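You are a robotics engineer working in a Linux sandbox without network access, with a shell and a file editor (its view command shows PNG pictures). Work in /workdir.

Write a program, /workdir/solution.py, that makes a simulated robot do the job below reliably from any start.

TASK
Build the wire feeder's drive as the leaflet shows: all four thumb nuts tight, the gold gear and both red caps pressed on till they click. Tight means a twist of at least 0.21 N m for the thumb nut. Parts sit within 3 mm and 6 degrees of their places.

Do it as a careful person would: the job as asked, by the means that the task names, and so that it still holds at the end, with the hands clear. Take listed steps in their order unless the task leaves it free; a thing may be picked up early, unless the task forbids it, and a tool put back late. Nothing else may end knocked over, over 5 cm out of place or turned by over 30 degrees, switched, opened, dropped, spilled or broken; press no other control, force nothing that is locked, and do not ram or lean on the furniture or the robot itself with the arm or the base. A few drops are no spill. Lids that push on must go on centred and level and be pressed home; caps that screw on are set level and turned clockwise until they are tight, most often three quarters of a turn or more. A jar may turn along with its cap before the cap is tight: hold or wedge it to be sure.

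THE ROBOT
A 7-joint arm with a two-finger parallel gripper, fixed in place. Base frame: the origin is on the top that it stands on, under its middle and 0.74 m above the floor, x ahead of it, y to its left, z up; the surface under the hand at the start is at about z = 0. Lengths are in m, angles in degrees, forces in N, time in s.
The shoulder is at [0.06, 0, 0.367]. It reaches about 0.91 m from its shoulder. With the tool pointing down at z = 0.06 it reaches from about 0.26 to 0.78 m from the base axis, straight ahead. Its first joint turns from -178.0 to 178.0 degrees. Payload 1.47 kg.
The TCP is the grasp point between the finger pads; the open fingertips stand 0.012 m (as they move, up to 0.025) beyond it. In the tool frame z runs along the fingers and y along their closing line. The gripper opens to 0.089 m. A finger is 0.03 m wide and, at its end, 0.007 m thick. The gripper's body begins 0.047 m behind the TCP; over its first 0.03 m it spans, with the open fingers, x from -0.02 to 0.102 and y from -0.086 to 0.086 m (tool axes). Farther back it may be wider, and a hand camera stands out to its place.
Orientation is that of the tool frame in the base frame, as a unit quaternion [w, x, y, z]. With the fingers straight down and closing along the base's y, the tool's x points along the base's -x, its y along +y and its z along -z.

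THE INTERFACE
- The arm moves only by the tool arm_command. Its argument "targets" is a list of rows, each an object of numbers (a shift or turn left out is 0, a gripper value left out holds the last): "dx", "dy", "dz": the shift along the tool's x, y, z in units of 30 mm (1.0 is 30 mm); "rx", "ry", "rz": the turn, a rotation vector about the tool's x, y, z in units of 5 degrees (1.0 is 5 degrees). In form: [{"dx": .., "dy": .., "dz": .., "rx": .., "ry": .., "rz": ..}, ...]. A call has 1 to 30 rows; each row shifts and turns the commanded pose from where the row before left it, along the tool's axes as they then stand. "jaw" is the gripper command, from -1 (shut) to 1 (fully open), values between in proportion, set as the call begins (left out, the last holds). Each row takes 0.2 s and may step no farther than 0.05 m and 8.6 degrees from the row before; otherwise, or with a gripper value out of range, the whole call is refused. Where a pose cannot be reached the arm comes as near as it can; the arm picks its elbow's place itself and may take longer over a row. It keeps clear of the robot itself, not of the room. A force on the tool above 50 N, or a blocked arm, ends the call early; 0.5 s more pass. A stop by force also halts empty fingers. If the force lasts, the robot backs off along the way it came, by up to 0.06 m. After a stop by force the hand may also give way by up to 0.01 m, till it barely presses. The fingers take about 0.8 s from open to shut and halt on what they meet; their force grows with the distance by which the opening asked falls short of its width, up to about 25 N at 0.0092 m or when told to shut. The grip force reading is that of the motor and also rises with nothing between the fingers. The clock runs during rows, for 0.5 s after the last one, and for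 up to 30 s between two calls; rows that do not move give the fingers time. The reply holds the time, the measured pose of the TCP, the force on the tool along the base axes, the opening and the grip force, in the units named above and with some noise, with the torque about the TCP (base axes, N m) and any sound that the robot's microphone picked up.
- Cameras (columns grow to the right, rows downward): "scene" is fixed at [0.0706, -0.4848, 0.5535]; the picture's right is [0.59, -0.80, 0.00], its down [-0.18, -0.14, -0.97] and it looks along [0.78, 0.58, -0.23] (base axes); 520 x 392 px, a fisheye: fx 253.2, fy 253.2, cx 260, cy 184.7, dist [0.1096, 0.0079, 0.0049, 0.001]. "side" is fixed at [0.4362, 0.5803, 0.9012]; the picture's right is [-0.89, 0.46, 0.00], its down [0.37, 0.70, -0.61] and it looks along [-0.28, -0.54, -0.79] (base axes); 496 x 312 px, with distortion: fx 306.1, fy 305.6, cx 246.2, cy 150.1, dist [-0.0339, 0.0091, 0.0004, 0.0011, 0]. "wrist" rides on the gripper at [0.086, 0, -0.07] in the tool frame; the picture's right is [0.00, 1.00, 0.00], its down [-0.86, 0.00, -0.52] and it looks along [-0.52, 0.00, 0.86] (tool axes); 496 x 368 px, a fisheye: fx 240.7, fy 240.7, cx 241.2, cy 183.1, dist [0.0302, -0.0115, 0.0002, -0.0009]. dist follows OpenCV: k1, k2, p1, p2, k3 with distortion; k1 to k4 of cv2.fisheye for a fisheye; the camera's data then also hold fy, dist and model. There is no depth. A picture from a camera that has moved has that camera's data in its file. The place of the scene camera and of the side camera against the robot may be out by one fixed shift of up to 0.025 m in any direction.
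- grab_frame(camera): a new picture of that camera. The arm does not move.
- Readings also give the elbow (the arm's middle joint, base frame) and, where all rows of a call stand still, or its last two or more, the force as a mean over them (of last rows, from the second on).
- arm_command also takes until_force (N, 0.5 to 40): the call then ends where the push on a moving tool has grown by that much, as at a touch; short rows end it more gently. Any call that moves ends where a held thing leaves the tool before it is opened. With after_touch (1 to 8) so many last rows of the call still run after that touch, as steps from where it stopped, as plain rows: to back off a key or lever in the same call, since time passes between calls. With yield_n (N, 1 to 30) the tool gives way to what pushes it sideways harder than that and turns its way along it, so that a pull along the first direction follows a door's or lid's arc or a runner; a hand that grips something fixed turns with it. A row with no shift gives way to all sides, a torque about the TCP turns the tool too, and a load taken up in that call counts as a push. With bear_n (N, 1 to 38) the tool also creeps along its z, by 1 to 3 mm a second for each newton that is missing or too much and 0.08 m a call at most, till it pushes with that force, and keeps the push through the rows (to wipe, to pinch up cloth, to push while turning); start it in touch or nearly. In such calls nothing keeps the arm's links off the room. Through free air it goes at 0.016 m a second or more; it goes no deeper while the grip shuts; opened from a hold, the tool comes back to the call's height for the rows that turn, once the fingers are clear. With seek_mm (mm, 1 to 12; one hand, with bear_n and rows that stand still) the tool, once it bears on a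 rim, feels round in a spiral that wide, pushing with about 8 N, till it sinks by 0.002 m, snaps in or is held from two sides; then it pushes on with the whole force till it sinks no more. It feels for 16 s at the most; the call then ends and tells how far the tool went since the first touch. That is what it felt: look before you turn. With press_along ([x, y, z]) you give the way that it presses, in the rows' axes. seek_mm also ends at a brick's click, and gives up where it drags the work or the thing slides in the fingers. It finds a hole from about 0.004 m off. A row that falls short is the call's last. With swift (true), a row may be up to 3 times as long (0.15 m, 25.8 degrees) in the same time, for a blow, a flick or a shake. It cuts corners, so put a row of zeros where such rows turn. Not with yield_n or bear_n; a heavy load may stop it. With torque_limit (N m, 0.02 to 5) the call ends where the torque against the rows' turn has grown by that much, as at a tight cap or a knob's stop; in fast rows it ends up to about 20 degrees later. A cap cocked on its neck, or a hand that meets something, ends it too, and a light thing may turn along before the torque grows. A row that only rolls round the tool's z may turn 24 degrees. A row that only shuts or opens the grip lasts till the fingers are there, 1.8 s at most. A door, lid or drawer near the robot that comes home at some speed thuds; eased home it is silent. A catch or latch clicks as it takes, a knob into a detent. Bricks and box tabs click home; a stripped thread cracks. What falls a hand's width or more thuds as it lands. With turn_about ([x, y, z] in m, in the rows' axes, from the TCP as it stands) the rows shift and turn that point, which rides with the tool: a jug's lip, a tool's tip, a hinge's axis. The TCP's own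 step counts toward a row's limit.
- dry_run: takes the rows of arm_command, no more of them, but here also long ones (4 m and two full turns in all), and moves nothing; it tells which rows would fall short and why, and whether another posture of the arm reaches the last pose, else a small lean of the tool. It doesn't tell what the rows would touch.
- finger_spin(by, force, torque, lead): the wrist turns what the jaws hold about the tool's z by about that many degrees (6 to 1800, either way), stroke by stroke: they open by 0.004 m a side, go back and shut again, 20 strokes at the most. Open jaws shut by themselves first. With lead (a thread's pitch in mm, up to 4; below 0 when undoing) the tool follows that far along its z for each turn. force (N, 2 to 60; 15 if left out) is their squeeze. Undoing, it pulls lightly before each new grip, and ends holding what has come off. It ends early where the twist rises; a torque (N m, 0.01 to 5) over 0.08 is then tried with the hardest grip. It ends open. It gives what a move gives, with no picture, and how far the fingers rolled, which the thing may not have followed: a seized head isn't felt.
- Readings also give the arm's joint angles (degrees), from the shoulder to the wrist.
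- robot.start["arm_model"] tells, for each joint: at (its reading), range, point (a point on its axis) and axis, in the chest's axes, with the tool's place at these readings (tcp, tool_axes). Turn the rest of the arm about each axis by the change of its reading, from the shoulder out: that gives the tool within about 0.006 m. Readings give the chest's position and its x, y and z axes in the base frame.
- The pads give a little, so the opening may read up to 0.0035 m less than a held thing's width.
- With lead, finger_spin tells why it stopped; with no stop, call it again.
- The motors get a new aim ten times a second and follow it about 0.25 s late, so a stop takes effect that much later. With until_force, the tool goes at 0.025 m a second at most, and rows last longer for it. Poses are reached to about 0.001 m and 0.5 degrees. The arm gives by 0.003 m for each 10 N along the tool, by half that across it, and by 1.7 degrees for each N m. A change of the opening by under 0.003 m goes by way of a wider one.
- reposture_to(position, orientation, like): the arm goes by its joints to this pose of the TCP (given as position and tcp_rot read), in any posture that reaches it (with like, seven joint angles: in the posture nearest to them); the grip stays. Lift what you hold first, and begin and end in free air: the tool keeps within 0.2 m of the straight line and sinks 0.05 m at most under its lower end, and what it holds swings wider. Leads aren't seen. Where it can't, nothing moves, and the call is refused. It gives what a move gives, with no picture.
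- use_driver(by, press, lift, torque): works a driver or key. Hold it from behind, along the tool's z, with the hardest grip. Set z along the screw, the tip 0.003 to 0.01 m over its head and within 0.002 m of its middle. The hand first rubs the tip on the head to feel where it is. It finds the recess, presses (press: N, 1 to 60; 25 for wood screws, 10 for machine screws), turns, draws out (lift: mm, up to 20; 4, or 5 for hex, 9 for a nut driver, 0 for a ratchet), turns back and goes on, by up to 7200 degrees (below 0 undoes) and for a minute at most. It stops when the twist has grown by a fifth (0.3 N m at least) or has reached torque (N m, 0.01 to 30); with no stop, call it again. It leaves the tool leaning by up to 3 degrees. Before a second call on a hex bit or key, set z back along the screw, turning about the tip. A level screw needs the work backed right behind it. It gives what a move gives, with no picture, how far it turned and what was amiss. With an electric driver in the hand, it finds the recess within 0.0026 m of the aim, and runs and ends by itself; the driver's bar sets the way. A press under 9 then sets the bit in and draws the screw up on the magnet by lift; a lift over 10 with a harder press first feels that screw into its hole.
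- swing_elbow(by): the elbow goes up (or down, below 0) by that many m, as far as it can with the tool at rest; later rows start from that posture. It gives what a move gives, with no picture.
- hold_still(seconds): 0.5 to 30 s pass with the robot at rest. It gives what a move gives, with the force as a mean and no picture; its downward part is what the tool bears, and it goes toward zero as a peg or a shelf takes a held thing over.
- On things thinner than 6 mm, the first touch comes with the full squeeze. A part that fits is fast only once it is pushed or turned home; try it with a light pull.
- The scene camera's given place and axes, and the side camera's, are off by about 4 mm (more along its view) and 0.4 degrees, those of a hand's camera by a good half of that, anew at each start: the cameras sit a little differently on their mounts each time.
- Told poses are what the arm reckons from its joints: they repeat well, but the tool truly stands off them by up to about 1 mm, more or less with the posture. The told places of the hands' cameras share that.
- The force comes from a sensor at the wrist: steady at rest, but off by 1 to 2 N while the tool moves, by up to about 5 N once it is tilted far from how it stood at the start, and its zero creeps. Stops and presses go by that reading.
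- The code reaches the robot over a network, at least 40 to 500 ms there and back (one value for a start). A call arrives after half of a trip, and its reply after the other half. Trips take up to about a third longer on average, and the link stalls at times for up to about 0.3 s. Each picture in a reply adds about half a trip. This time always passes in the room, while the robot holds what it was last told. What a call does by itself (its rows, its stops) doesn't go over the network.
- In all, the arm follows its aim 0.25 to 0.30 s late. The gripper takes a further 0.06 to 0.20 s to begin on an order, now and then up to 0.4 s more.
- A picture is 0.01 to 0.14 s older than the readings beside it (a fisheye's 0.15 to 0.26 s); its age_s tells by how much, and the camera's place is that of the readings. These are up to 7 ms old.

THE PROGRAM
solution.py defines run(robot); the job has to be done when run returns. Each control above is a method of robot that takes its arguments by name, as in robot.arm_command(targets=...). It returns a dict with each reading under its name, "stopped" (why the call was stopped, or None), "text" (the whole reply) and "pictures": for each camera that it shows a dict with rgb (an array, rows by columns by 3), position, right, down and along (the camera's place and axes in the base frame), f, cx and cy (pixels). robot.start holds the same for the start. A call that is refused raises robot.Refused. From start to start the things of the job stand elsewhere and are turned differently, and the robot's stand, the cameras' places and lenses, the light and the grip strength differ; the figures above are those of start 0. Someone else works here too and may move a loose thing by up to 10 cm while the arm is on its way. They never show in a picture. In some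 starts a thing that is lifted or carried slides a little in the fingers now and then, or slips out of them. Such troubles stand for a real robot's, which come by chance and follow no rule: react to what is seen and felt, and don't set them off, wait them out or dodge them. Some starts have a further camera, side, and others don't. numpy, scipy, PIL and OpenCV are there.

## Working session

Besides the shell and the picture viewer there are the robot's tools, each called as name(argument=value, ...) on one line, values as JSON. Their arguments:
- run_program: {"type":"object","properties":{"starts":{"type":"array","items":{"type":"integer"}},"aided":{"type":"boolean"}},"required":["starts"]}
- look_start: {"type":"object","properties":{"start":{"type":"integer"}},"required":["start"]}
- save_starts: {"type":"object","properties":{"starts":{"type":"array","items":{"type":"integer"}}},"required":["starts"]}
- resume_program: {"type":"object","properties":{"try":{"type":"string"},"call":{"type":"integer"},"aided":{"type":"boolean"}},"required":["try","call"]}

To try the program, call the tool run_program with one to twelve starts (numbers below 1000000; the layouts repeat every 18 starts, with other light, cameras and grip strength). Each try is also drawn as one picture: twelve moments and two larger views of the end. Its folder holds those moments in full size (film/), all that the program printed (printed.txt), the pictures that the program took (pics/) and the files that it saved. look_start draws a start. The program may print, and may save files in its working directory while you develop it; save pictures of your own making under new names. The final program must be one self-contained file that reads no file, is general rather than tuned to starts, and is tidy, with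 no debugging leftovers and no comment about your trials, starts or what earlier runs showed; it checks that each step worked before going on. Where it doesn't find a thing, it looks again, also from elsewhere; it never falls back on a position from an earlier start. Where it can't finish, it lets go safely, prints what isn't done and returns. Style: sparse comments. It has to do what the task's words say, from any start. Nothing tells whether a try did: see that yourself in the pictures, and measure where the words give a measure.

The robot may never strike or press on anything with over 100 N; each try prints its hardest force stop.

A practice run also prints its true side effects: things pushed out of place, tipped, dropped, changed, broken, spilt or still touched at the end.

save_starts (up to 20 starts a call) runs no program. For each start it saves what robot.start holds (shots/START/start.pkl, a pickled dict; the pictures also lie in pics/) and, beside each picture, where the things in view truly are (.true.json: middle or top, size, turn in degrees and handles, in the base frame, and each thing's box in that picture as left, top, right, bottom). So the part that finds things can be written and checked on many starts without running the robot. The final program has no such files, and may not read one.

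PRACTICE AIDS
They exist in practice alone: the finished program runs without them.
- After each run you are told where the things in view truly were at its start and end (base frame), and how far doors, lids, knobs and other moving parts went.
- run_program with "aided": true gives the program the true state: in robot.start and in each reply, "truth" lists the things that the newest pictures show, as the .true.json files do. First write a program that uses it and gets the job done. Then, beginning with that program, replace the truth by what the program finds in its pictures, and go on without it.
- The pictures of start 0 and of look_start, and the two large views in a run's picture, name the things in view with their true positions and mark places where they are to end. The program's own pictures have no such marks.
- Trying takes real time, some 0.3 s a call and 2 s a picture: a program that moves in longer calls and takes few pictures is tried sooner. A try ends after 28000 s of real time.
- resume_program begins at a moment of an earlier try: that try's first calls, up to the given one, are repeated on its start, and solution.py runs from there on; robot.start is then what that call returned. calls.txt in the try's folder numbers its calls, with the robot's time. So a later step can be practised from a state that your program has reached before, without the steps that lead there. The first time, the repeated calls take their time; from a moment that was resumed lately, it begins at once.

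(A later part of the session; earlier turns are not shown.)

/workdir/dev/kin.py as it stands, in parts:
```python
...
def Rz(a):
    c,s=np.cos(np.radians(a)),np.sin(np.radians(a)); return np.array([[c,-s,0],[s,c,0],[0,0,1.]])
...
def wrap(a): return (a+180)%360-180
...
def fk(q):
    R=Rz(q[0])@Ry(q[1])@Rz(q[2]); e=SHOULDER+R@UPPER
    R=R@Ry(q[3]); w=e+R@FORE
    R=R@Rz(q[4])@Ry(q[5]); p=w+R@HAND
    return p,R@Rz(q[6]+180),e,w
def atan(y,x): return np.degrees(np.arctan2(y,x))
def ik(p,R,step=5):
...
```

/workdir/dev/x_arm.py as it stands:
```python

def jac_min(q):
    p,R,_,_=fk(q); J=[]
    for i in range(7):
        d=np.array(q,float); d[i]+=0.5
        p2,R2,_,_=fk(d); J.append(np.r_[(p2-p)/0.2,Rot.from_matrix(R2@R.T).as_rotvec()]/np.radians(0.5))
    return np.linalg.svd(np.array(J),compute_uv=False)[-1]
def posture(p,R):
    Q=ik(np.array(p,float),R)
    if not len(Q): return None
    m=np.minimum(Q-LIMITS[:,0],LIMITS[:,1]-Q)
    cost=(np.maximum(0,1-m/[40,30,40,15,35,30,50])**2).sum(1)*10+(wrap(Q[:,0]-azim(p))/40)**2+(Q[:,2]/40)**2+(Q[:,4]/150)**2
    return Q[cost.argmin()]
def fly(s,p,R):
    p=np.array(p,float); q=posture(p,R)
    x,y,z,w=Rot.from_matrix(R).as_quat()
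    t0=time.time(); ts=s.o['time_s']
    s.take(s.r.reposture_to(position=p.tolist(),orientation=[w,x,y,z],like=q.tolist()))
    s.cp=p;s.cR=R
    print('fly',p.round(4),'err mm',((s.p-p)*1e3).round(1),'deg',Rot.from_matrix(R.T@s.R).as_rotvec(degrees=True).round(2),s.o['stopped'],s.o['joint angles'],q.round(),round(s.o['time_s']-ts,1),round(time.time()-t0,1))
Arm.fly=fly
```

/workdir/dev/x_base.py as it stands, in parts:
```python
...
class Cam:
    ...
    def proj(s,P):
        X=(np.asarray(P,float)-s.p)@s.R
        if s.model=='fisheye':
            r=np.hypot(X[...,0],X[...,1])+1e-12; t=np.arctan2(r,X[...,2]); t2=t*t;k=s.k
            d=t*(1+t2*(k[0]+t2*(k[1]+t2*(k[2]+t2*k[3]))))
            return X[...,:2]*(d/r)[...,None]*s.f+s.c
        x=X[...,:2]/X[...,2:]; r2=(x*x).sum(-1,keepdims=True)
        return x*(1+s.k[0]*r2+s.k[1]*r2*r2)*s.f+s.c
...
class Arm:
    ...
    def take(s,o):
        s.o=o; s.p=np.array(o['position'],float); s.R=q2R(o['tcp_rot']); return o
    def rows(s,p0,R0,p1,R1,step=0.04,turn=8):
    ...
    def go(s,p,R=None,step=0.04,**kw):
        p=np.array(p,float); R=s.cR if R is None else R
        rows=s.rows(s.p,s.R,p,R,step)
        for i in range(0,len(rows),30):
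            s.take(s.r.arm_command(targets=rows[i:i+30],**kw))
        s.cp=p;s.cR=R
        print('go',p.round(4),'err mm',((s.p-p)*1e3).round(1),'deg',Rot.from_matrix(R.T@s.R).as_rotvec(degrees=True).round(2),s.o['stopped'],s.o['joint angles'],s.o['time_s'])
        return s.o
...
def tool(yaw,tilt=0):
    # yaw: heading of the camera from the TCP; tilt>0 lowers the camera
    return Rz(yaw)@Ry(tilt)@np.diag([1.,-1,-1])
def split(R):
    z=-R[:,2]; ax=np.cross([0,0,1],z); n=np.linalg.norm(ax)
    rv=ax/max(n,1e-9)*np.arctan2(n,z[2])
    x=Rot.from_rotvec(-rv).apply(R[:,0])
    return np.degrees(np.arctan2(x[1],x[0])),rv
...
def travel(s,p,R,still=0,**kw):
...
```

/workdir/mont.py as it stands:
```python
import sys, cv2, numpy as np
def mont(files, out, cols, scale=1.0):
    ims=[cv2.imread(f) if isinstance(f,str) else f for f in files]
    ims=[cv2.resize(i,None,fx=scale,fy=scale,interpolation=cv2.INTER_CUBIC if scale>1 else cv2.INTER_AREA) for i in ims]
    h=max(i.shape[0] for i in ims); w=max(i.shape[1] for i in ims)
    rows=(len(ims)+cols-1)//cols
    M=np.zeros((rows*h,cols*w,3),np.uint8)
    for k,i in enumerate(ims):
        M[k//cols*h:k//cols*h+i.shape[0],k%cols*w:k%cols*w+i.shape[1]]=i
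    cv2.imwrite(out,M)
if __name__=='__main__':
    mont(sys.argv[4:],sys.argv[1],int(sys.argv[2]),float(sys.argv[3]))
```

View /workdir/pics/a.png

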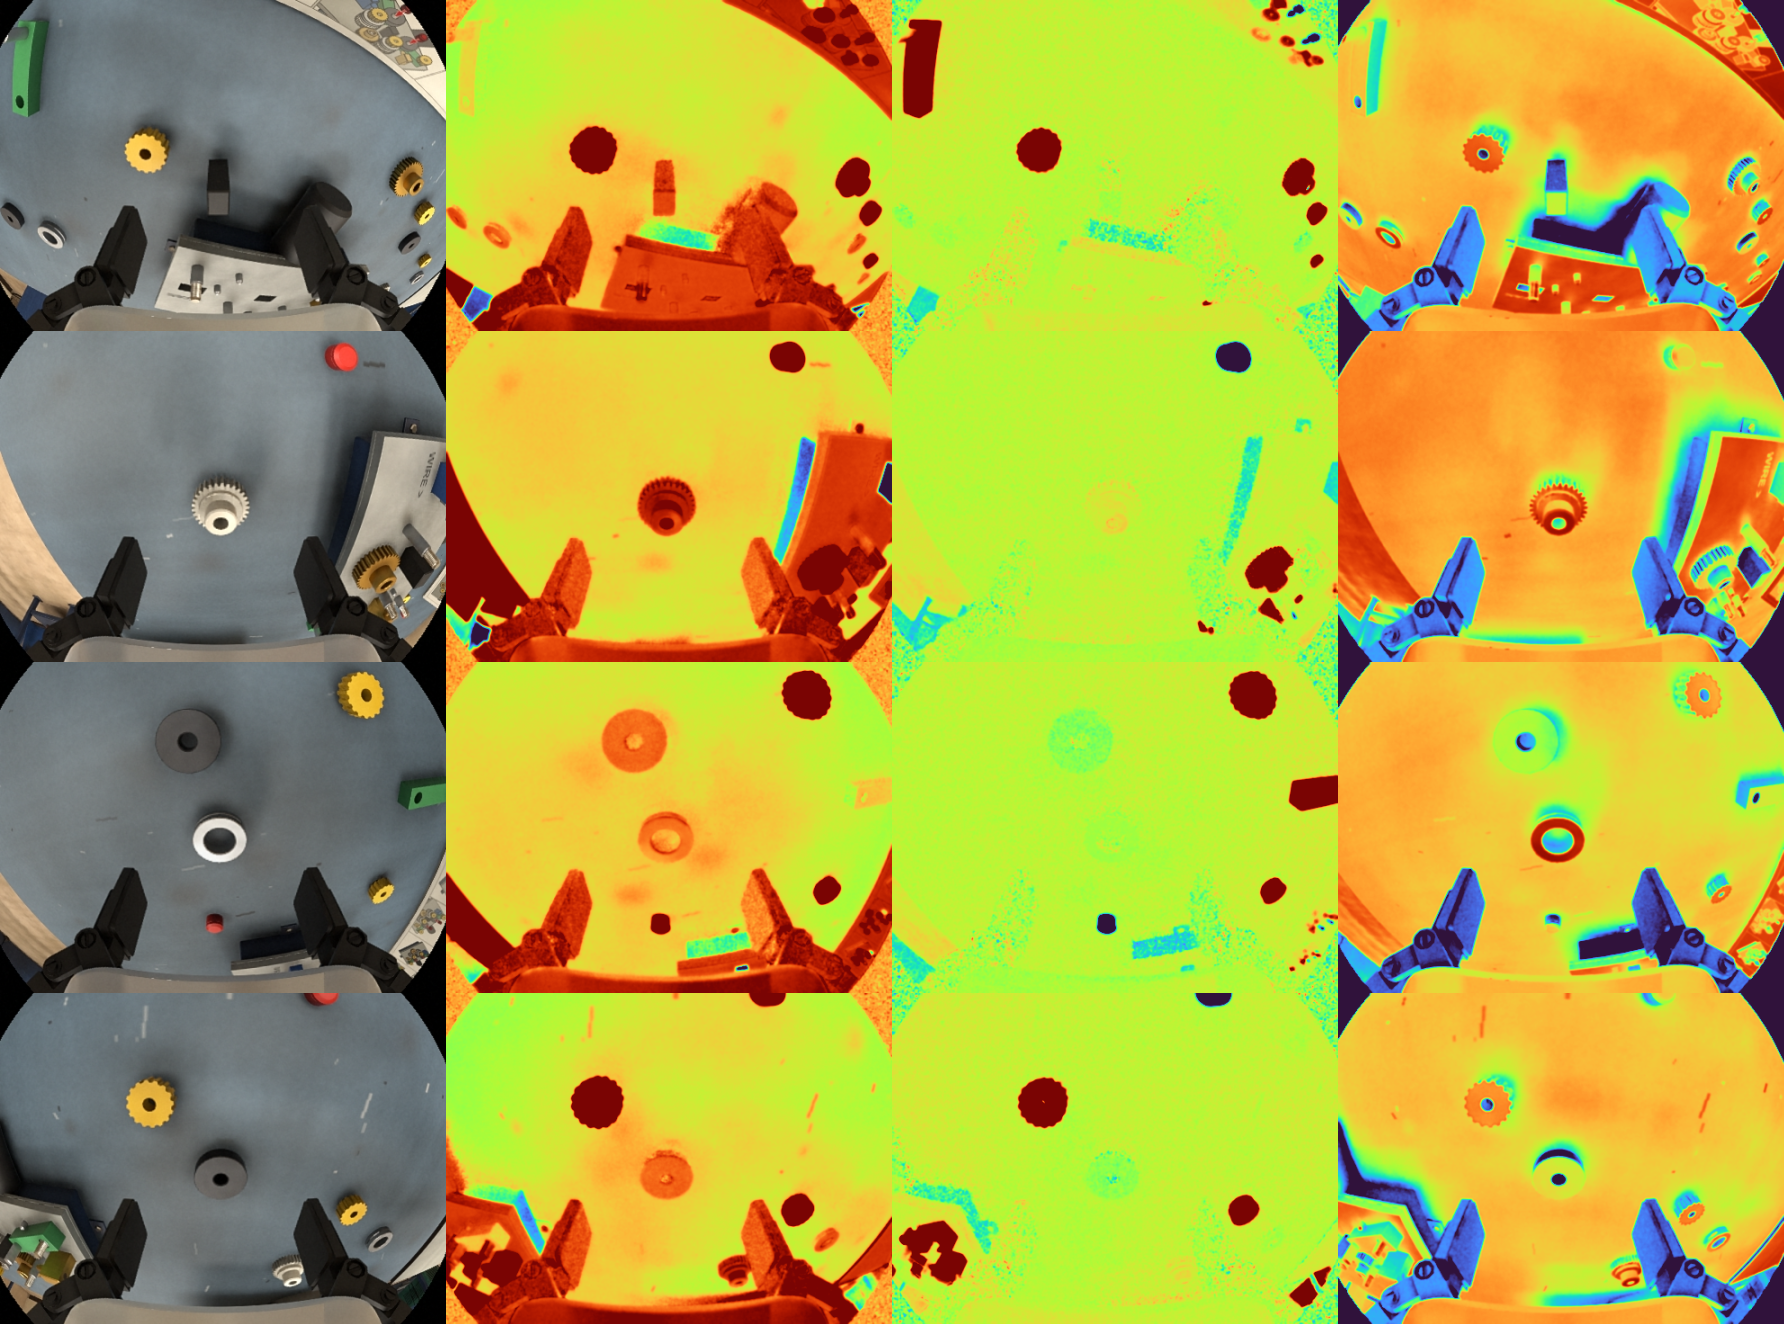

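```bash
cd /workdir && cat > dev/m2.py <<'EOF'

def run(robot):
    import contextlib
    a=Arm(robot); F=open('out.txt','w')
    def tr(p,R):
        a.travel(p,R)
        e=np.linalg.norm(a.p-p); ang=np.degrees(Rot.from_matrix(R.T@a.R).magnitude())
        print('    jac',round(jac_min(a.o['joint angles']),3),a.o.get("joints allow a turn about the tool's z of"),[l for l in a.o['text'].split('\n') if 'short' in l or 'row' in l])
        if e>0.003 or ang>2: a.cp=a.p.copy(); a.cR=a.R.copy()
    def home():
        tr(np.array([0.40,0,0.2]),tool(split(a.cR)[0]*0.8))
        for k in range(2):
            try: a.fly([0.40,0,0.2],tool(0)); break
            except robot.Refused as e: print('refused',e)
    with contextlib.redirect_stdout(F):
        a.go(a.p+[0,0,0.06]); robot.arm_command(targets=[{'dx':0}],jaw=-0.5)
        tr(np.array([0.36,0,0.3]),tool(0))
        for yaw in (0,90,140):
            print('== rows yaw',yaw); home()
            tr(np.array([0.36,0,0.15]),tool(yaw))
            if yaw==0:
                t0=time.time(); print(robot.dry_run(targets=a.rows(a.cp,a.cR,np.array([0.21,0,0.084]),a.cR)),time.time()-t0)
            tr(np.array([0.21,0,0.15]),tool(yaw)); tr(np.array([0.21,0,0.084]),tool(yaw)); tr(np.array([0.21,0,0.15]),tool(yaw))
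        for yaw,s in ((90,-1),(0,1)):
            print('== side yaw',yaw,s); home()
            R=tool(yaw); p=np.array([0.21,0,0.16]); Q=ik(p,R); seed=np.array([-68*s,48,85*s,170,95*s,-48,wrap(-85*s-yaw)])
            q=Q[np.abs(Q-seed).sum(1).argmin()]; print(q.round(),jac_min(q))
            x,y,z,w=Rot.from_matrix(R).as_quat(); t0=time.time()
            try: a.take(robot.reposture_to(position=p.tolist(),orientation=[w,x,y,z],like=q.tolist()))
            except robot.Refused as e: print('refused',e); continue
            a.cp=p;a.cR=R; print(a.o['joint angles'],a.o['time_s'],time.time()-t0)
            tr(np.array([0.21,0,0.084]),R); tr(np.array([0.23,0,0.11]),R)
            for d in (-90,90,-90,90): tr(np.array([0.23,0,0.11]),tool(d))
            tr(np.array([0.40,0,0.15]),R); tr(np.array([0.21,0,0.15]),R)
EOF
cat dev/x_base.py dev/kin.py dev/x_arm.py dev/m2.py > solution.py
```

```text
(no output)
```

run_program(starts=[5], aided=true)

```text
start 5: the program ran to its end; ended at 87 s after 36 calls; force stops 0; side effects: none; picture: runs/012_start5/film.png
truly, at the start (base frame, m): inlet guide middle [-0.013, 0.65, 0.02], turned 115.0 degrees; middle guide middle [0.363, 0.505, 0.02], turned -160.0 degrees; outlet guide middle [0.364, 0.31, 0.02], turned 59.0 degrees; roll gear middle [0.093, 0.458, 0.014], turned 91.0 degrees; grooved roll middle [0.205, 0.668, 0.006], turned 66.0 degrees; pressure arm middle [0.403, 0.675, 0.019], turned -1.0 degrees; pressure roll middle [0.201, 0.741, 0.006], turned -97.0 degrees; roll gear middle [0.203, 0.094, 0.014], turned 46.0 degrees; grooved roll middle [0.243, -0.029, 0.006], turned 57.0 degrees; pressure arm middle [0.237, 0.252, 0.019], turned -122.0 degrees; pressure roll middle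 [0.34, 0.189, 0.006], turned -84.0 degrees; drive gear middle [0.422, 0.322, 0.012], turned 48.0 degrees; roll cap middle [0.177, 0.562, 0.008], turned -8.0 degrees; thumb nut middle [0.368, 0.56, 0.009], turned -85.0 degrees; thumb nut middle [0.315, 0.756, 0.009], turned 32.0 degrees; roll cap middle [0.475, 0.138, 0.008], turned -113.0 degrees
truly, at the end (base frame, m): inlet guide middle [-0.013, 0.65, 0.02], turned 115.0 degrees; middle guide middle [0.363, 0.505, 0.02], turned -160.0 degrees; outlet guide middle [0.364, 0.31, 0.02], turned 59.0 degrees; roll gear middle [0.093, 0.458, 0.014], turned 91.0 degrees; grooved roll middle [0.205, 0.668, 0.006], turned 66.0 degrees; pressure arm middle [0.403, 0.675, 0.019], turned -1.0 degrees; pressure roll middle [0.201, 0.741, 0.006], turned -97.0 degrees; roll gear middle [0.203, 0.094, 0.014], turned 46.0 degrees; grooved roll middle [0.243, -0.029, 0.006], turned 57.0 degrees; pressure arm middle [0.237, 0.252, 0.019], turned -122.0 degrees; pressure roll middle [0.34, 0.189, 0.006], turned -84.0 degrees; drive gear middle [0.422, 0.322, 0.012], turned 48.0 degrees; roll cap middle [0.177, 0.562, 0.008], turned -8.0 degrees; thumb nut middle [0.368, 0.56, 0.009], turned -85.0 degrees; thumb nut middle [0.315, 0.756, 0.009], turned 32.0 degrees; roll cap middle [0.475, 0.138, 0.008], turned -113.0 degrees
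```

```bash
cd /workdir && cat runs/012_start5/out.txt | sed 's/err mm//; s/None//' | awk '/^    jac/{printf "%s\n",$0;next}{printf "%s ",$0}' | cut -c1-1100 | tr -s ' '
```

```text
go [0.2315 0.3981 0.4196] [-0.5 -0.5 -0.2] deg [0. 0. 0.] [59.7, -9.2, 6.4, 111.6, 1.0, 77.5, -114.3] 1.2 tr [0.36 0. 0.3 ] [-1. -0.5 1.3] deg [-0.11 0.23 0.11] [8.4, -33.5, -7.7, 151.2, -4.9, 61.9, 4.4] 8.3 jac 0.565 [200.0, -240.0] []
== rows yaw 0 tr [0.4 0. 0.2] [-1. -1.2 0.7] deg [-0.11 0. 0.11] [9.3, -12.8, -9.7, 153.5, -3.6, 39.2, 2.6] 9.8 jac 0.428 [180.0, -220.0] []
fly [0.4 0. 0.2] [-0.1 0.4 -0.8] deg [-0.11 0.11 0.11] [3.1, -12.4, -3.0, 153.6, -1.2, 38.7, 1.1] [ 0. -12. 0. 153. 0. 39. 0.] 1.2 0.4 tr [0.36 0. 0.15] [-0.4 0.4 -0.3] deg [-0.11 0.11 0.11] [2.9, -10.9, -3.1, 163.4, -1.5, 27.3, 1.3] 12.3 jac 0.332 [220.0, -220.0] []
{'stopped': , 'text': 'would fall short: row 5 (row 5: joint 4 at its end (1 is at the shoulder); short by 0.021 m and 0.0 degrees; another posture of the arm reaches the last pose)', 'would fall short': 'row 5 (row 5: joint 4 at its end (1 is at the shoulder); short by 0.021 m and 0.0 degrees; another posture of the arm reaches the last pose)', 'truth': [{'name': 'inlet guide', 'centre': [-0.013, 0.65, 0.02], 'size': [0.036, 0.014, 0.04], 'yaw': 115.0, 'tilt': 0, 'foot_top_z': [0.0, 0.04]}, {'name': 'middle guide', 'centre': [0.363, 0.505, 0.02], 'size': [0.02, 0.014, 0.04], 'yaw': -160.0, 'tilt': 0, 'foot_top_z': [0.0, 0.04]}, {'name': 'outlet guide', 'centre': [0.364, 0.31, 0.02], 'size': [0.036, 0.014, 0.04], 'yaw': 59.0, 'tilt': 0, 'foot_top_z': [0.0, 0.04]}, {'name': 'roll gear', 'centre': [0.093, 0.458, 0.014], 'size': [0.04, 0.04, 0.028], 'yaw': 91.0, 'tilt': 0, 'foot_top_z': [0.0, 0.028]}, {'name': 'grooved roll', 'centre': [0.205, 0.668, 0.006], 'size':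 [0.039, 0.039, 0.012], 'yaw': 66.0, 'tilt': 0, 'foot_top_z': [0.0, 0.012]}, {'name': 'pressure arm', 'centre': [0.403, 0.6
tr [0.21 0. 0.084] [21.4 0. 55.7] deg [ 0.23 -0.57 0.11] [44.7, -114.8, -90.7, 181.0, -89.8, 115.0, 46.0] 17.1 jac 0.204 [130.0, -160.0] ['out of reach, approached as far as the arm can: row 1 (row 1: joint 2, 4 at its end (1 is at the shoulder); short by 0.025 m and 0.0 degrees)']
tr [0.21 0. 0.15] [20.5 -0.4 -9.2] deg [ 0.11 -0.57 0.11] [44.7, -115.7, -90.5, 181.0, -89.5, 116.0, 46.1] 18.1 jac 0.202 [130.0, -160.0] ['out of reach, approached as far as the arm can: row 1 (row 1: joint 2, 4 at its end (1 is at the shoulder); short by 0.023 m and 1.0 degrees)']
== rows yaw 90 tr [0.4 0. 0.2] [0.5 1.1 0.3] deg [-0.11 -0.23 -0.44] [88.7, -89.7, -75.0, 145.6, -77.3, 98.4, 54.9] 19.9 jac 0.547 [120.0, -230.0] []
fly [0.4 0. 0.2] [ 0.4 0.3 -0.4] deg [ 0. -0.23 -0.34] [0.4, -12.1, -0.4, 153.2, -0.2, 39.2, -0.1] [ 0. -12. 0. 153. 0. 39. 0.] 2.8 1.4 tr [0.36 0. 0.15] [-0.2 0.6 0.8] deg [-0. -0.16 -0.16] [11.3, -11.1, -12.3, 163.2, -5.2, 27.8, -86.4] 25.9 jac 0.331 [310.0, -130.0] []
tr [0.21 0. 0.15] [23.7 0.5 0.5] deg [-0.16 0. -0. ] [42.9, -89.8, -75.8, 181.2, -75.8, 89.4, -46.0] 28.6 jac 0.251 [220.0, -70.0] ['out of reach, approached as far as the arm can: row 4 (row 4: joint 4 at its end (1 is at the shoulder); short by 0.024 m and 0.0 degrees)']
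tr [0.21 0. 0.084] [21.3 -0.1 56.5] deg [ 0.32 -0. -0.16] [44.9, -114.7, -90.4, 181.0, -89.6, 115.0, -43.9] 29.9 jac 0.204 [220.0, -70.0] ['out of reach, approached as far as the arm can: row 1 (row 1: joint 2, 4 at its end (1 is at the shoulder); short by 0.025 m and 0.0 degrees)']
tr [0.21 0. 0.15] [21.3 -0.1 -9.5] deg [ 0.32 -0. -0.16] [44.9, -114.7, -90.4, 181.0, -89.6, 115.0, -43.8] 31.0 jac 0.204 [220.0, -70.0] ['out of reach, approached as far as the arm can: row 1 (row 1: joint 2, 4 at its end (1 is at the shoulder); short by 0.023 m and 0.0 degrees)']
== rows yaw 140 tr [0.4 0. 0.2] [ 0.6 -0.3 -0.5] deg [-0.16 0.03 0.11] [88.7, -92.0, -74.8, 145.8, -78.5, 100.1, -16.7] 32.9 jac 0.543 [230.0, -160.0] []
fly [0.4 0. 0.2] [ 0.1 -0. -0.1] deg [0.23 0.11 0. ] [-0.1, -12.4, 0.0, 153.6, 0.4, 38.8, -0.4] [ 0. -12. 0. 153. 0. 39. 0.] 2.8 1.6 tr [0.36 0. 0.15] [ 0. 0.2 -0.2] deg [ 0.19 0.18 -0.27] [17.3, -11.2, -18.9, 163.0, -7.8, 28.1, -134.7] 40.0 jac 0.325 [360.0, -80.0] []
tr [0.21 0. 0.15] [22.1 0.4 0.7] deg [ 0.04 0.11 -0.23] [44.3, -96.9, -78.6, 181.0, -78.4, 96.7, -94.9] 42.3 jac 0.243 [270.0, -20.0] ['out of reach, approached as far as the arm can: row 4 (row 4: joint 4 at its end (1 is at the shoulder); short by 0.022 m and 0.0 degrees)']
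tr [0.21 0. 0.084] [20.7 0.3 62.4] deg [ 0.04 0.11 -0.23] [45.5, -110.8, -85.9, 181.0, -85.4, 110.8, -93.6] 43.5 jac 0.215 [270.0, -20.0] ['out of reach, approached as far as the arm can: row 1 (row 1: joint 4 at its end (1 is at the shoulder); short by 0.031 m and 0.0 degrees)']
tr [0.21 0. 0.15] [20.3 -0.3 -3.2] deg [ 0.04 0.11 -0.23] [45.5, -115.6, -87.6, 181.0, -87.0, 115.7, -93.5] 44.6 jac 0.205 [270.0, -20.0] ['out of reach, approached as far as the arm can: row 1 (row 1: joint 2, 4 at its end (1 is at the shoulder); short by 0.02 m and 0.0 degrees)']
== side yaw 90 -1 tr [0.4 0. 0.2] [ 0.6 -0.2 0.5] deg [0.32 0.06 0.01] [88.5, -89.7, -75.0, 145.5, -77.2, 98.5, -57.1] 46.4 jac 0.547 [240.0, -120.0] []
fly [0.4 0. 0.2] [ 0. -0.1 0. ] deg [ 0. 0.11 -0.23] [0.5, -12.4, -0.6, 153.5, -0.2, 38.9, -0.1] [ 0. -12. 0. 153. 0. 39. 0.] 2.8 1.5 [ 87. 58. -113. 172. -117. -61. 5.] 0.3419697884105477 [87.4, 57.7, -113.9, 172.5, -117.8, -61.0, 5.0] 53.0 2.309661626815796 tr [0.21 0. 0.084] [-0.3 0.1 -0.2] deg [ 0.24 0.08 -0.16] [70.9, 42.4, -88.1, 176.8, -91.9, -42.4, -14.3] 54.2 jac 0.192 [190.0, -50.0] []
tr [0.23 0. 0.11] [ 0.1 0.4 -0.1] deg [-0.24 0.08 -0. ] [77.2, 46.1, -95.7, 171.2, -103.6, -47.6, -1.1] 55.3 jac 0.268 [180.0, -70.0] []
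tr [0.23 0. 0.11] [-0.2 -0.1 0.3] deg [0.08 0.08 0. ] [76.3, 63.4, -92.3, 172.1, -96.0, -63.9, 175.1] 60.8 jac 0.301 [0.0, -250.0] []
tr [0.23 0. 0.11] [ 0.1 0. -0.2] deg [ 0. 0.16 -0.32] [76.6, 46.6, -95.3, 171.0, -103.5, -48.2, -1.7] 66.0 jac 0.271 [180.0, -70.0] []
tr [0.23 0. 0.11] [ 0.1 0. -0.5] deg [-0.24 0.08 0. ] [76.2, 64.1, -91.8, 171.8, -95.8, -64.5, 175.3] 71.4 jac 0.304 [0.0, -250.0] []
tr [0.23 0. 0.11] [ 0.2 -0.3 -0.1] deg [-0.08 0.08 -0.16] [76.7, 46.3, -95.5, 171.1, -103.6, -47.9, -1.5] 76.7 jac 0.27 [180.0, -70.0] []
tr [0.4 0. 0.15] [-0.1 -0.3 -0.3] deg [0.24 0.08 0.08] [59.8, 57.3, -82.9, 131.6, -112.0, -64.2, 25.5] 78.3 jac 0.42 [150.0, -260.0] []
tr [0.21 0. 0.15] [-0.3 0.9 -0.2] deg [-0.32 0.16 -0. ] [88.0, 52.0, -112.7, 172.8, -117.2, -55.2, 5.9] 80.2 jac 0.325 [180.0, -60.0] []
== side yaw 0 1 tr [0.4 0. 0.2] [-0.5 0.3 0.3] deg [ 0.09 0.07 -0.02] [63.3, 59.6, -92.2, 129.8, -115.6, -72.8, 44.9] 82.2 jac 0.466 [140.0, -270.0] []
fly [0.4 0. 0.2] [0. 0.2 0.3] deg [0. 0.23 0.23] [0.1, -12.5, -0.1, 153.6, -0.1, 38.7, 0.2] [ 0. -12. 0. 153. 0. 39. 0.] 4.0 2.2 [-87. 58. 113. 172. 117. -61. -95.] 0.3418480044407072 refused it found no way there; nothing moved 
```

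```bash
cd /workdir && cat > /tmp/c2.py <<'EOF'
import sys; sys.path[:0]=['dev','.']
from kin import *
np.set_printoptions(suppress=True,precision=0,linewidth=200)
def path(a,b):
    a,b=np.array(a,float),np.array(b,float)
    for t in np.linspace(0,1,9):
        p,R,e,w=fk(a+(b-a)*t); print(p*1e3,'tilt',np.degrees(np.arccos(-R[2,2])).round(),'yaw',atan(R[1,0],R[0,0]).round(),'elb',e*1e3,'wr',w*1e3)
    print()
path([0,-12,0,153,0,39,0],[87,58,-113,172,-117,-61,5])
path([0,-12,0,153,0,39,0],[-87,58,113,172,117,-61,-95])
path([63.3, 59.6, -92.2, 129.8, -115.6, -72.8, 44.9],[0,-12,0,153,0,39,0])
EOF
python3 /tmp/c2.py; grep -n "reposture" runs/005_start0/calls.txt | head -20; grep -n -i "refused\|^fly" runs/005_start0/printed.txt | cut -c1-250 | head -20
```

```text
[402.   0. 200.] tilt 0.0 yaw 0.0 elb [ 50.   0. 665.] wr [326.   0. 447.]
[406. -27. 151.] tilt 6.0 yaw 9.0 elb [ 96.  -6. 662.] wr [324. -15. 396.]
[400. -43. 108.] tilt 11.0 yaw 21.0 elb [138.   4. 654.] wr [312. -29. 351.]
[383. -50.  78.] tilt 13.0 yaw 34.0 elb [171.  29. 641.] wr [293. -44. 320.]
[357. -51.  64.] tilt 14.0 yaw 47.0 elb [193.  65. 625.] wr [273. -61. 308.]
[326. -48.  67.] tilt 12.0 yaw 60.0 elb [199. 109. 607.] wr [256. -77. 314.]
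[291. -39.  87.] tilt 9.0 yaw 71.0 elb [189. 154. 587.] wr [244. -86. 337.]
[253. -24. 120.] tilt 5.0 yaw 82.0 elb [162. 198. 564.] wr [233. -86. 370.]
[213.  -1. 160.] tilt 0.0 yaw 90.0 elb [121. 235. 540.] wr [219. -75. 407.]

[402.   0. 200.] tilt 0.0 yaw 0.0 elb [ 50.   0. 665.] wr [326.   0. 447.]
[406.  27. 151.] tilt 6.0 yaw 2.0 elb [ 96.   6. 662.] wr [324.  15. 396.]
[400.  43. 108.] tilt 11.0 yaw 1.0 elb [138.  -4. 654.] wr [312.  29. 351.]
[383.  50.  78.] tilt 13.0 yaw -1.0 elb [171. -29. 641.] wr [293.  44. 320.]
[357.  51.  64.] tilt 14.0 yaw -3.0 elb [193. -65. 625.] wr [273.  61. 308.]
[326.  48.  67.] tilt 12.0 yaw -5.0 elb [ 199. -109.  607.] wr [256.  77. 314.]
[291.  39.  87.] tilt 9.0 yaw -5.0 elb [ 189. -154.  587.] wr [244.  86. 337.]
[253.  24. 120.] tilt 5.0 yaw -3.0 elb [ 162. -198.  564.] wr [233.  86. 370.]
[213.   1. 160.] tilt 0.0 yaw -0.0 elb [ 121. -235.  540.] wr [219.  75. 407.]

[399.   1. 200.] tilt 0.0 yaw 72.0 elb [220. 201. 517.] wr [435. -68. 447.]
[454.  -2. 158.] tilt 13.0 yaw 67.0 elb [234. 161. 546.] wr [422. -95. 397.]
[502.  -9. 140.] tilt 23.0 yaw 59.0 elb [237. 121. 573.] wr [ 408. -101.  361.]
[535. -23. 137.] tilt 29.0 yaw 48.0 elb [229.  82. 598.] wr [395. -93. 343.]
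[546. -41. 144.] tilt 30.0 yaw 35.0 elb [209.  47. 620.] wr [385. -76. 343.]
[534. -52. 155.] tilt 26.0 yaw 22.0 elb [179.  20. 639.] wr [376. -57. 359.]
[503. -50. 168.] tilt 19.0 yaw 11.0 elb [141.   2. 653.] wr [364. -37. 385.]
[457. -32. 183.] tilt 10.0 yaw 4.0 elb [ 97.  -5. 662.] wr [348. -19. 417.]
[402.   0. 200.] tilt 0.0 yaw 0.0 elb [ 50.   0. 665.] wr [326.   0. 447.]

1:1 3.4 s reposture_to
2:2 7.2 s reposture_to
1:fly [0.33 0.   0.25] err mm [-0.1  0.2 -0.1] deg [-0.34  0.    0.  ] None [0.0, -35.8, 0.2, 161.8, -0.2, 54.0, 0.3] [  0. -36.   0. 162.   0.  54.   0.] 3.4 1.2
13:fly [0.215 0.017 0.15 ] err mm [-0.2  0.4  0. ] deg [-0.11  0.23 -0.11] None [79.2, -23.8, -55.6, 165.8, 142.8, -33.8, -121.9] [  78.  -22.  -55.  165.  145.  -33. -125.] 3.8 1.4
36:Refused: it found no way there; nothing moved
```

```bash
cd /workdir && cat > /tmp/c3.py <<'EOF'
import sys; sys.path[:0]=['dev','.']
from kin import *
np.set_printoptions(suppress=True,precision=0,linewidth=200)
def tool(yaw): return Rz(yaw)@np.diag([1.,-1,-1])
def jac_min(q):
    p,R,_,_=fk(q); J=[]
    for i in range(7):
        d=np.array(q,float); d[i]+=0.5
        p2,R2,_,_=fk(d); J.append(np.r_[(p2-p)/0.2,Rot.from_matrix(R2@R.T).as_rotvec()]/np.radians(0.5))
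    return np.linalg.svd(np.array(J),compute_uv=False)[-1]
for r0,z0,r1,z1 in ((.26,.17,.18,.17),(.26,.22,.18,.18),(.26,.26,.18,.18),(.24,.22,.24,.18),(.4,.22,.18,.18),(.55,.22,.18,.18)):
    Q=ik(np.array([.06+r0,0,z0]),tool(0)); a=Q[np.abs(Q[:,[0,2,4,6]]).sum(1).argmin()]
    print(r0,z0,r1,z1,a)
    Q=ik(np.array([.06+r1,0,z1]),tool(90),15)
    for b in Q[(Q[:,5]<0)&(Q[:,4]<0)&(Q[:,5]>-70)&(abs(Q[:,0])<150)]:
        P=[fk(a+(b-a)*t) for t in np.linspace(0,1,13)]
        print('   ',b,'jac %.2f sink %.0f tilt %.0f minr %.0f'%(jac_min(b),(min(z0,z1)-min(p[0][2] for p in P))*1e3,max(np.degrees(np.arccos(min(1,-p[1][2,2]))) for p in P),min(np.hypot(p[0][0]-.06,p[0][1]) for p in P)*1e3))
EOF
python3 /tmp/c3.py
```

```text
0.26 0.17 0.18 0.17 [  0. -24.   0. 170.   0.  34.   0.]
    [  85.   56. -110.  166. -118.  -62.   10.] jac 0.40 sink 98 tilt 10 minr 180
    [ -95.  -56.   70.  166. -118.  -62.   10.] jac 0.40 sink 0 tilt 53 minr 180
    [  93.   38. -115.  163. -131.  -47.   25.] jac 0.32 sink 75 tilt 13 minr 180
    [ -87.  -38.   65.  163. -131.  -47.   25.] jac 0.32 sink 0 tilt 44 minr 180
    [ 103.   27. -119.  160. -142.  -40.   40.] jac 0.25 sink 57 tilt 15 minr 180
    [ -77.  -27.   61.  160. -142.  -40.   40.] jac 0.25 sink 0 tilt 39 minr 180
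    [ 114.   18. -126.  158. -154.  -36.   55.] jac 0.20 sink 46 tilt 18 minr 180
    [ -66.  -18.   54.  158. -154.  -36.   55.] jac 0.20 sink 1 tilt 36 minr 180
    [ 132.   12. -139.  157. -165.  -33.   70.] jac 0.20 sink 40 tilt 19 minr 180
    [ -48.  -12.   41.  157. -165.  -33.   70.] jac 0.20 sink 3 tilt 34 minr 180
0.26 0.22 0.18 0.18 [  0. -34.   0. 166.   0.  48.   0.]
    [  85.   59. -112.  165. -119.  -65.   10.] jac 0.41 sink 100 tilt 12 minr 180
    [ -95.  -59.   68.  165. -119.  -65.   10.] jac 0.41 sink 0 tilt 60 minr 180
    [  94.   41. -117.  162. -131.  -51.   25.] jac 0.35 sink 76 tilt 15 minr 180
    [ -86.  -41.   63.  162. -131.  -51.   25.] jac 0.34 sink 0 tilt 51 minr 180
    [ 104.   29. -122.  160. -143.  -43.   40.] jac 0.27 sink 60 tilt 17 minr 180
    [ -76.  -29.   58.  160. -143.  -43.   40.] jac 0.27 sink 0 tilt 47 minr 180
    [ 117.   20. -129.  158. -154.  -38.   55.] jac 0.23 sink 49 tilt 20 minr 180
    [ -63.  -20.   51.  158. -154.  -38.   55.] jac 0.23 sink -0 tilt 45 minr 180
    [ 136.   14. -143.  157. -165.  -36.   70.] jac 0.23 sink 45 tilt 21 minr 180
    [ -44.  -14.   37.  157. -165.  -36.   70.] jac 0.23 sink 1 tilt 43 minr 180
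0.26 0.26 0.18 0.18 [  0. -40.   0. 162.   0.  57.   0.]
    [  85.   59. -112.  165. -119.  -65.   10.] jac 0.41 sink 93 tilt 14 minr 180
    [ -95.  -59.   68.  165. -119.  -65.   10.] jac 0.41 sink 0 tilt 63 minr 180
    [  94.   41. -117.  162. -131.  -51.   25.] jac 0.35 sink 71 tilt 16 minr 180
    [ -86.  -41.   63.  162. -131.  -51.   25.] jac 0.34 sink 0 tilt 56 minr 180
    [ 104.   29. -122.  160. -143.  -43.   40.] jac 0.27 sink 54 tilt 19 minr 180
    [ -76.  -29.   58.  160. -143.  -43.   40.] jac 0.27 sink 0 tilt 52 minr 180
    [ 117.   20. -129.  158. -154.  -38.   55.] jac 0.23 sink 46 tilt 22 minr 180
    [ -63.  -20.   51.  158. -154.  -38.   55.] jac 0.23 sink -0 tilt 50 minr 180
    [ 136.   14. -143.  157. -165.  -36.   70.] jac 0.23 sink 44 tilt 23 minr 180
    [ -44.  -14.   37.  157. -165.  -36.   70.] jac 0.23 sink 0 tilt 49 minr 180
0.24 0.22 0.24 0.18 [  0. -40.   0. 170.   0.  51.   0.]
    [  80.   43. -101.  151. -125.  -55.   25.] jac 0.38 sink 57 tilt 20 minr 240
    [-100.  -43.   79.  151. -125.  -55.   25.] jac 0.38 sink 0 tilt 58 minr 240
    [  83.   29.  -99.  148. -138.  -45.   40.] jac 0.27 sink 35 tilt 24 minr 240
    [ -97.  -29.   81.  148. -138.  -45.   40.] jac 0.27 sink 0 tilt 52 minr 240
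    [  85.   18.  -97.  146. -151.  -40.   55.] jac 0.18 sink 21 tilt 28 minr 240
    [ -95.  -18.   83.  146. -151.  -40.   55.] jac 0.18 sink 2 tilt 49 minr 240
    [  87.   10.  -93.  145. -163.  -37.   70.] jac 0.10 sink 12 tilt 32 minr 240
    [ -93.  -10.   87.  145. -163.  -37.   70.] jac 0.10 sink 7 tilt 48 minr 240
0.4 0.22 0.18 0.18 [ -0.  -4.   0. 141.   0.  43.   0.]
    [  85.   59. -112.  165. -119.  -65.   10.] jac 0.41 sink 100 tilt 21 minr 180
    [ -95.  -59.   68.  165. -119.  -65.   10.] jac 0.41 sink 0 tilt 58 minr 180
    [  94.   41. -117.  162. -131.  -51.   25.] jac 0.35 sink 67 tilt 23 minr 180
    [ -86.  -41.   63.  162. -131.  -51.   25.] jac 0.34 sink 0 tilt 49 minr 180
    [ 104.   29. -122.  160. -143.  -43.   40.] jac 0.27 sink 43 tilt 26 minr 180
    [ -76.  -29.   58.  160. -143.  -43.   40.] jac 0.27 sink 0 tilt 45 minr 180
    [ 117.   20. -129.  158. -154.  -38.   55.] jac 0.23 sink 28 tilt 28 minr 180
    [ -63.  -20.   51.  158. -154.  -38.   55.] jac 0.23 sink -0 tilt 42 minr 180
    [ 136.   14. -143.  157. -165.  -36.   70.] jac 0.23 sink 17 tilt 31 minr 180
    [ -44.  -14.   37.  157. -165.  -36.   70.] jac 0.23 sink 0 tilt 40 minr 180
0.55 0.22 0.18 0.18 [  0.  22.  -0. 107.   0.  51.   0.]
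    [  85.   59. -112.  165. -119.  -65.   10.] jac 0.41 sink 84 tilt 34 minr 180
    [ -95.  -59.   68.  165. -119.  -65.   10.] jac 0.41 sink 0 tilt 63 minr 180
    [  94.   41. -117.  162. -131.  -51.   25.] jac 0.35 sink 34 tilt 38 minr 180
    [ -86.  -41.   63.  162. -131.  -51.   25.] jac 0.34 sink 0 tilt 54 minr 180
    [ 104.   29. -122.  160. -143.  -43.   40.] jac 0.27 sink 11 tilt 41 minr 180
    [ -76.  -29.   58.  160. -143.  -43.   40.] jac 0.27 sink 0 tilt 49 minr 180
    [ 117.   20. -129.  158. -154.  -38.   55.] jac 0.23 sink 2 tilt 44 minr 180
    [ -63.  -20.   51.  158. -154.  -38.   55.] jac 0.23 sink -0 tilt 46 minr 180
    [ 136.   14. -143.  157. -165.  -36.   70.] jac 0.23 sink 0 tilt 48 minr 180
    [ -44.  -14.   37.  157. -165.  -36.   70.] jac 0.23 sink 0 tilt 44 minr 180
```

```bash
cd /workdir
cat > src/a_geometry.py <<'EOF'
"""Builds the wire feeder's drive. Lengths are in mm, angles in degrees, poses are 4x4 matrices."""
from dataclasses import dataclass
from functools import cached_property, lru_cache
from itertools import product

import cv2
import numpy as np
from scipy.spatial.transform import Rotation


# ---------------------------------------------------------------- geometry

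def shift(x=0.0, y=0.0, z=0.0):
    pose = np.eye(4)
    pose[:3, 3] = x, y, z
    return pose


def turn(x=0.0, y=0.0, z=0.0):
    pose = np.eye(4)
    pose[:3, :3] = cv2.Rodrigues(np.radians([x, y, z]))[0]
    return pose


def rotvec(pose):
    return Rotation.from_matrix(pose[:3, :3]).as_rotvec(degrees=True)


def apply(pose, points):
    return np.asarray(points, float) @ pose[:3, :3].T + pose[:3, 3]


def norm(vectors):
    return np.sqrt(np.square(vectors).sum(-1))


def wrap(angle):
    return (angle + 180) % 360 - 180


def atan(y, x):
    return np.degrees(np.arctan2(y, x))


def ramp(value, low, high):
    return np.clip((value - low) / (high - low), 0, 1)


def lean(pose):
    return np.degrees(np.arccos(np.clip(pose[2, 2], -1, 1)))


inv = np.linalg.inv
DOWN = turn(x=180)


def tool_pose(point, yaw, tilt=0.0):
    """The camera stands toward yaw from the TCP; a positive tilt lowers it."""
    return shift(*point) @ turn(z=yaw) @ turn(y=tilt) @ DOWN


def segment(a, b, step):
    length = norm(b - a)
    count = int(round(length / step))
    along = (np.arange(count)[:, None] + 0.5) / max(count, 1)
    return np.hstack([a + (b - a) * along, np.tile((b - a) / max(length, 1e-9), (count, 1))])


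class Shape:
    """A union of boxes and rods, each a (pose, half sizes, is rod) triple."""

    def __init__(self, solids=()):
        self.solids = list(solids)
        self.rims = {}

    def __add__(self, other):
        return Shape(self.solids + other.solids)

    def at(self, pose):
        return Shape((pose @ own, half, is_rod) for own, half, is_rod in self.solids)

    def grown(self, margin):
        return Shape((own, half + margin, is_rod) for own, half, is_rod in self.solids)

    def near(self, point, radius):
        return Shape(s for s, d in zip(self.solids, self.distances([point])[:, 0]) if d < radius)

    @cached_property
    def arrays(self):
        return (np.array([s[0] for s in self.solids]).reshape(-1, 4, 4),
                np.array([s[1] for s in self.solids]).reshape(-1, 1, 3),
                np.array([s[2] for s in self.solids], bool).reshape(-1, 1))

    @cached_property
    def corners(self):
        angles = np.radians(np.arange(0, 360, 15))
        ring = np.array([(np.cos(a), np.sin(a), z) for a in angles for z in (-1, 1)])
        cube = np.array(list(product((-1, 1), repeat=3)))
        return [apply(own, (ring if is_rod else cube) * half) for own, half, is_rod in self.solids]

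    def local(self, points):
        poses = self.arrays[0]
        return (np.asarray(points, float)[None] - poses[:, None, :3, 3]) @ poses[:, :3, :3]

    def distances(self, points):
        _, half, is_rod = self.arrays
        local = self.local(points)
        over = np.abs(local) - half
        x = np.where(is_rod, np.hypot(local[..., 0], local[..., 1]) - half[..., 0], over[..., 0])
        y, z = np.where(is_rod, -1e3, over[..., 1]), over[..., 2]
        outside = np.sqrt(np.maximum(x, 0) ** 2 + np.maximum(y, 0) ** 2 + np.maximum(z, 0) ** 2)
        return outside + np.minimum(np.maximum(np.maximum(x, y), z), 0)

    def distance(self, points):
        return self.distances(points).min(0, initial=1e3)

    def hides(self, eye, points):
        _, half, is_rod = self.arrays
        start = self.local([eye])
        way = self.local(points) - start + 1e-9
        a, b = (-half - start) / way, (half - start) / way
        enter, leave = np.minimum(a, b).max(2), np.maximum(a, b).min(2)
        square = (way[..., :2] ** 2).sum(2)
        middle = -(way[..., :2] * start[..., :2]).sum(2) / square
        chord = np.sqrt(np.maximum(middle ** 2 - ((start[..., :2] ** 2).sum(2) - half[..., 0] ** 2) / square, 0))
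        enter = np.where(is_rod, np.maximum(enter, middle - chord), enter)
        leave = np.where(is_rod, np.minimum(leave, middle + chord), leave)
        return ((enter < leave) & (enter < 1) & (leave > 0) & (half.min(2) > 0)).any(0)

    def edges(self, step, eye=None):
        """Rows of point and tangent along all rims and, seen from eye, along the rods' flanks."""
        if step not in self.rims:
            rows = [np.zeros((0, 6))]
            for (own, half, is_rod), corners in zip(self.solids, self.corners):
                if is_rod:
                    a = np.linspace(0, 2 * np.pi, max(12, int(2 * np.pi * half[0] / step)), endpoint=False)
                    for z in {-half[2], half[2]}:
                        ring = apply(own, np.c_[half[0] * np.cos(a), half[0] * np.sin(a), z + 0 * a])
                        rows.append(np.hstack([ring, np.c_[-np.sin(a), np.cos(a)] @ own[:3, :2].T]))
                else:
                    rows += [segment(corners[i], corners[i + k], step)
                             for i in range(8) for k in (1, 2, 4) if not i & k]
            self.rims[step] = np.vstack(rows)
        rows = [self.rims[step]]
        for own, half, is_rod in self.solids:
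            if is_rod and eye is not None and half[2] > step / 2:
                x, y, _ = (eye - own[:3, 3]) @ own[:3, :3]
                for a in np.arctan2(y, x) + np.arccos(half[0] / max(np.hypot(x, y), half[0])) * np.array([1, -1]):
                    rows.append(segment(*apply(own, half * [(np.cos(a), np.sin(a), z) for z in (-1, 1)]), step))
        return np.vstack(rows)


def box(x0, x1, y0, y1, z0, z1):
    low, high = np.array([x0, y0, z0], float), np.array([x1, y1, z1], float)
    return Shape([(shift(*(low + high) / 2), np.abs(high - low) / 2, False)])


def rod(radius, z0, z1, x=0.0, y=0.0):
    return Shape([(shift(x, y, (z0 + z1) / 2), np.array([radius, radius, (z1 - z0) / 2]), True)])


def bore(radius, z0, z1):
    return rod(radius, z0, z0) + rod(radius, z1, z1)


def union(shapes):
    return sum(shapes, Shape())
EOF
python3 -c "
import pickle,cv2,numpy as np,sys
sys.path[:0]=['dev']
from x_base import Cam
from mont import mont
L=pickle.load(open('runs/008_start5/log.pkl','rb'))
ims=[]
for l in L:
    if l.get('t'):
        c=Cam(l['pic']); u,v=c.proj(np.array(l['t']['centre'])); im=cv2.getRectSubPix(np.ascontiguousarray(c.rgb[...,::-1]),(130,130),(u,v))
        ims.append(((im/255.)**0.55*255).astype(np.uint8))
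mont(ims,'pics/a.png',7,2.1)
"
```

```text
(no output)
```

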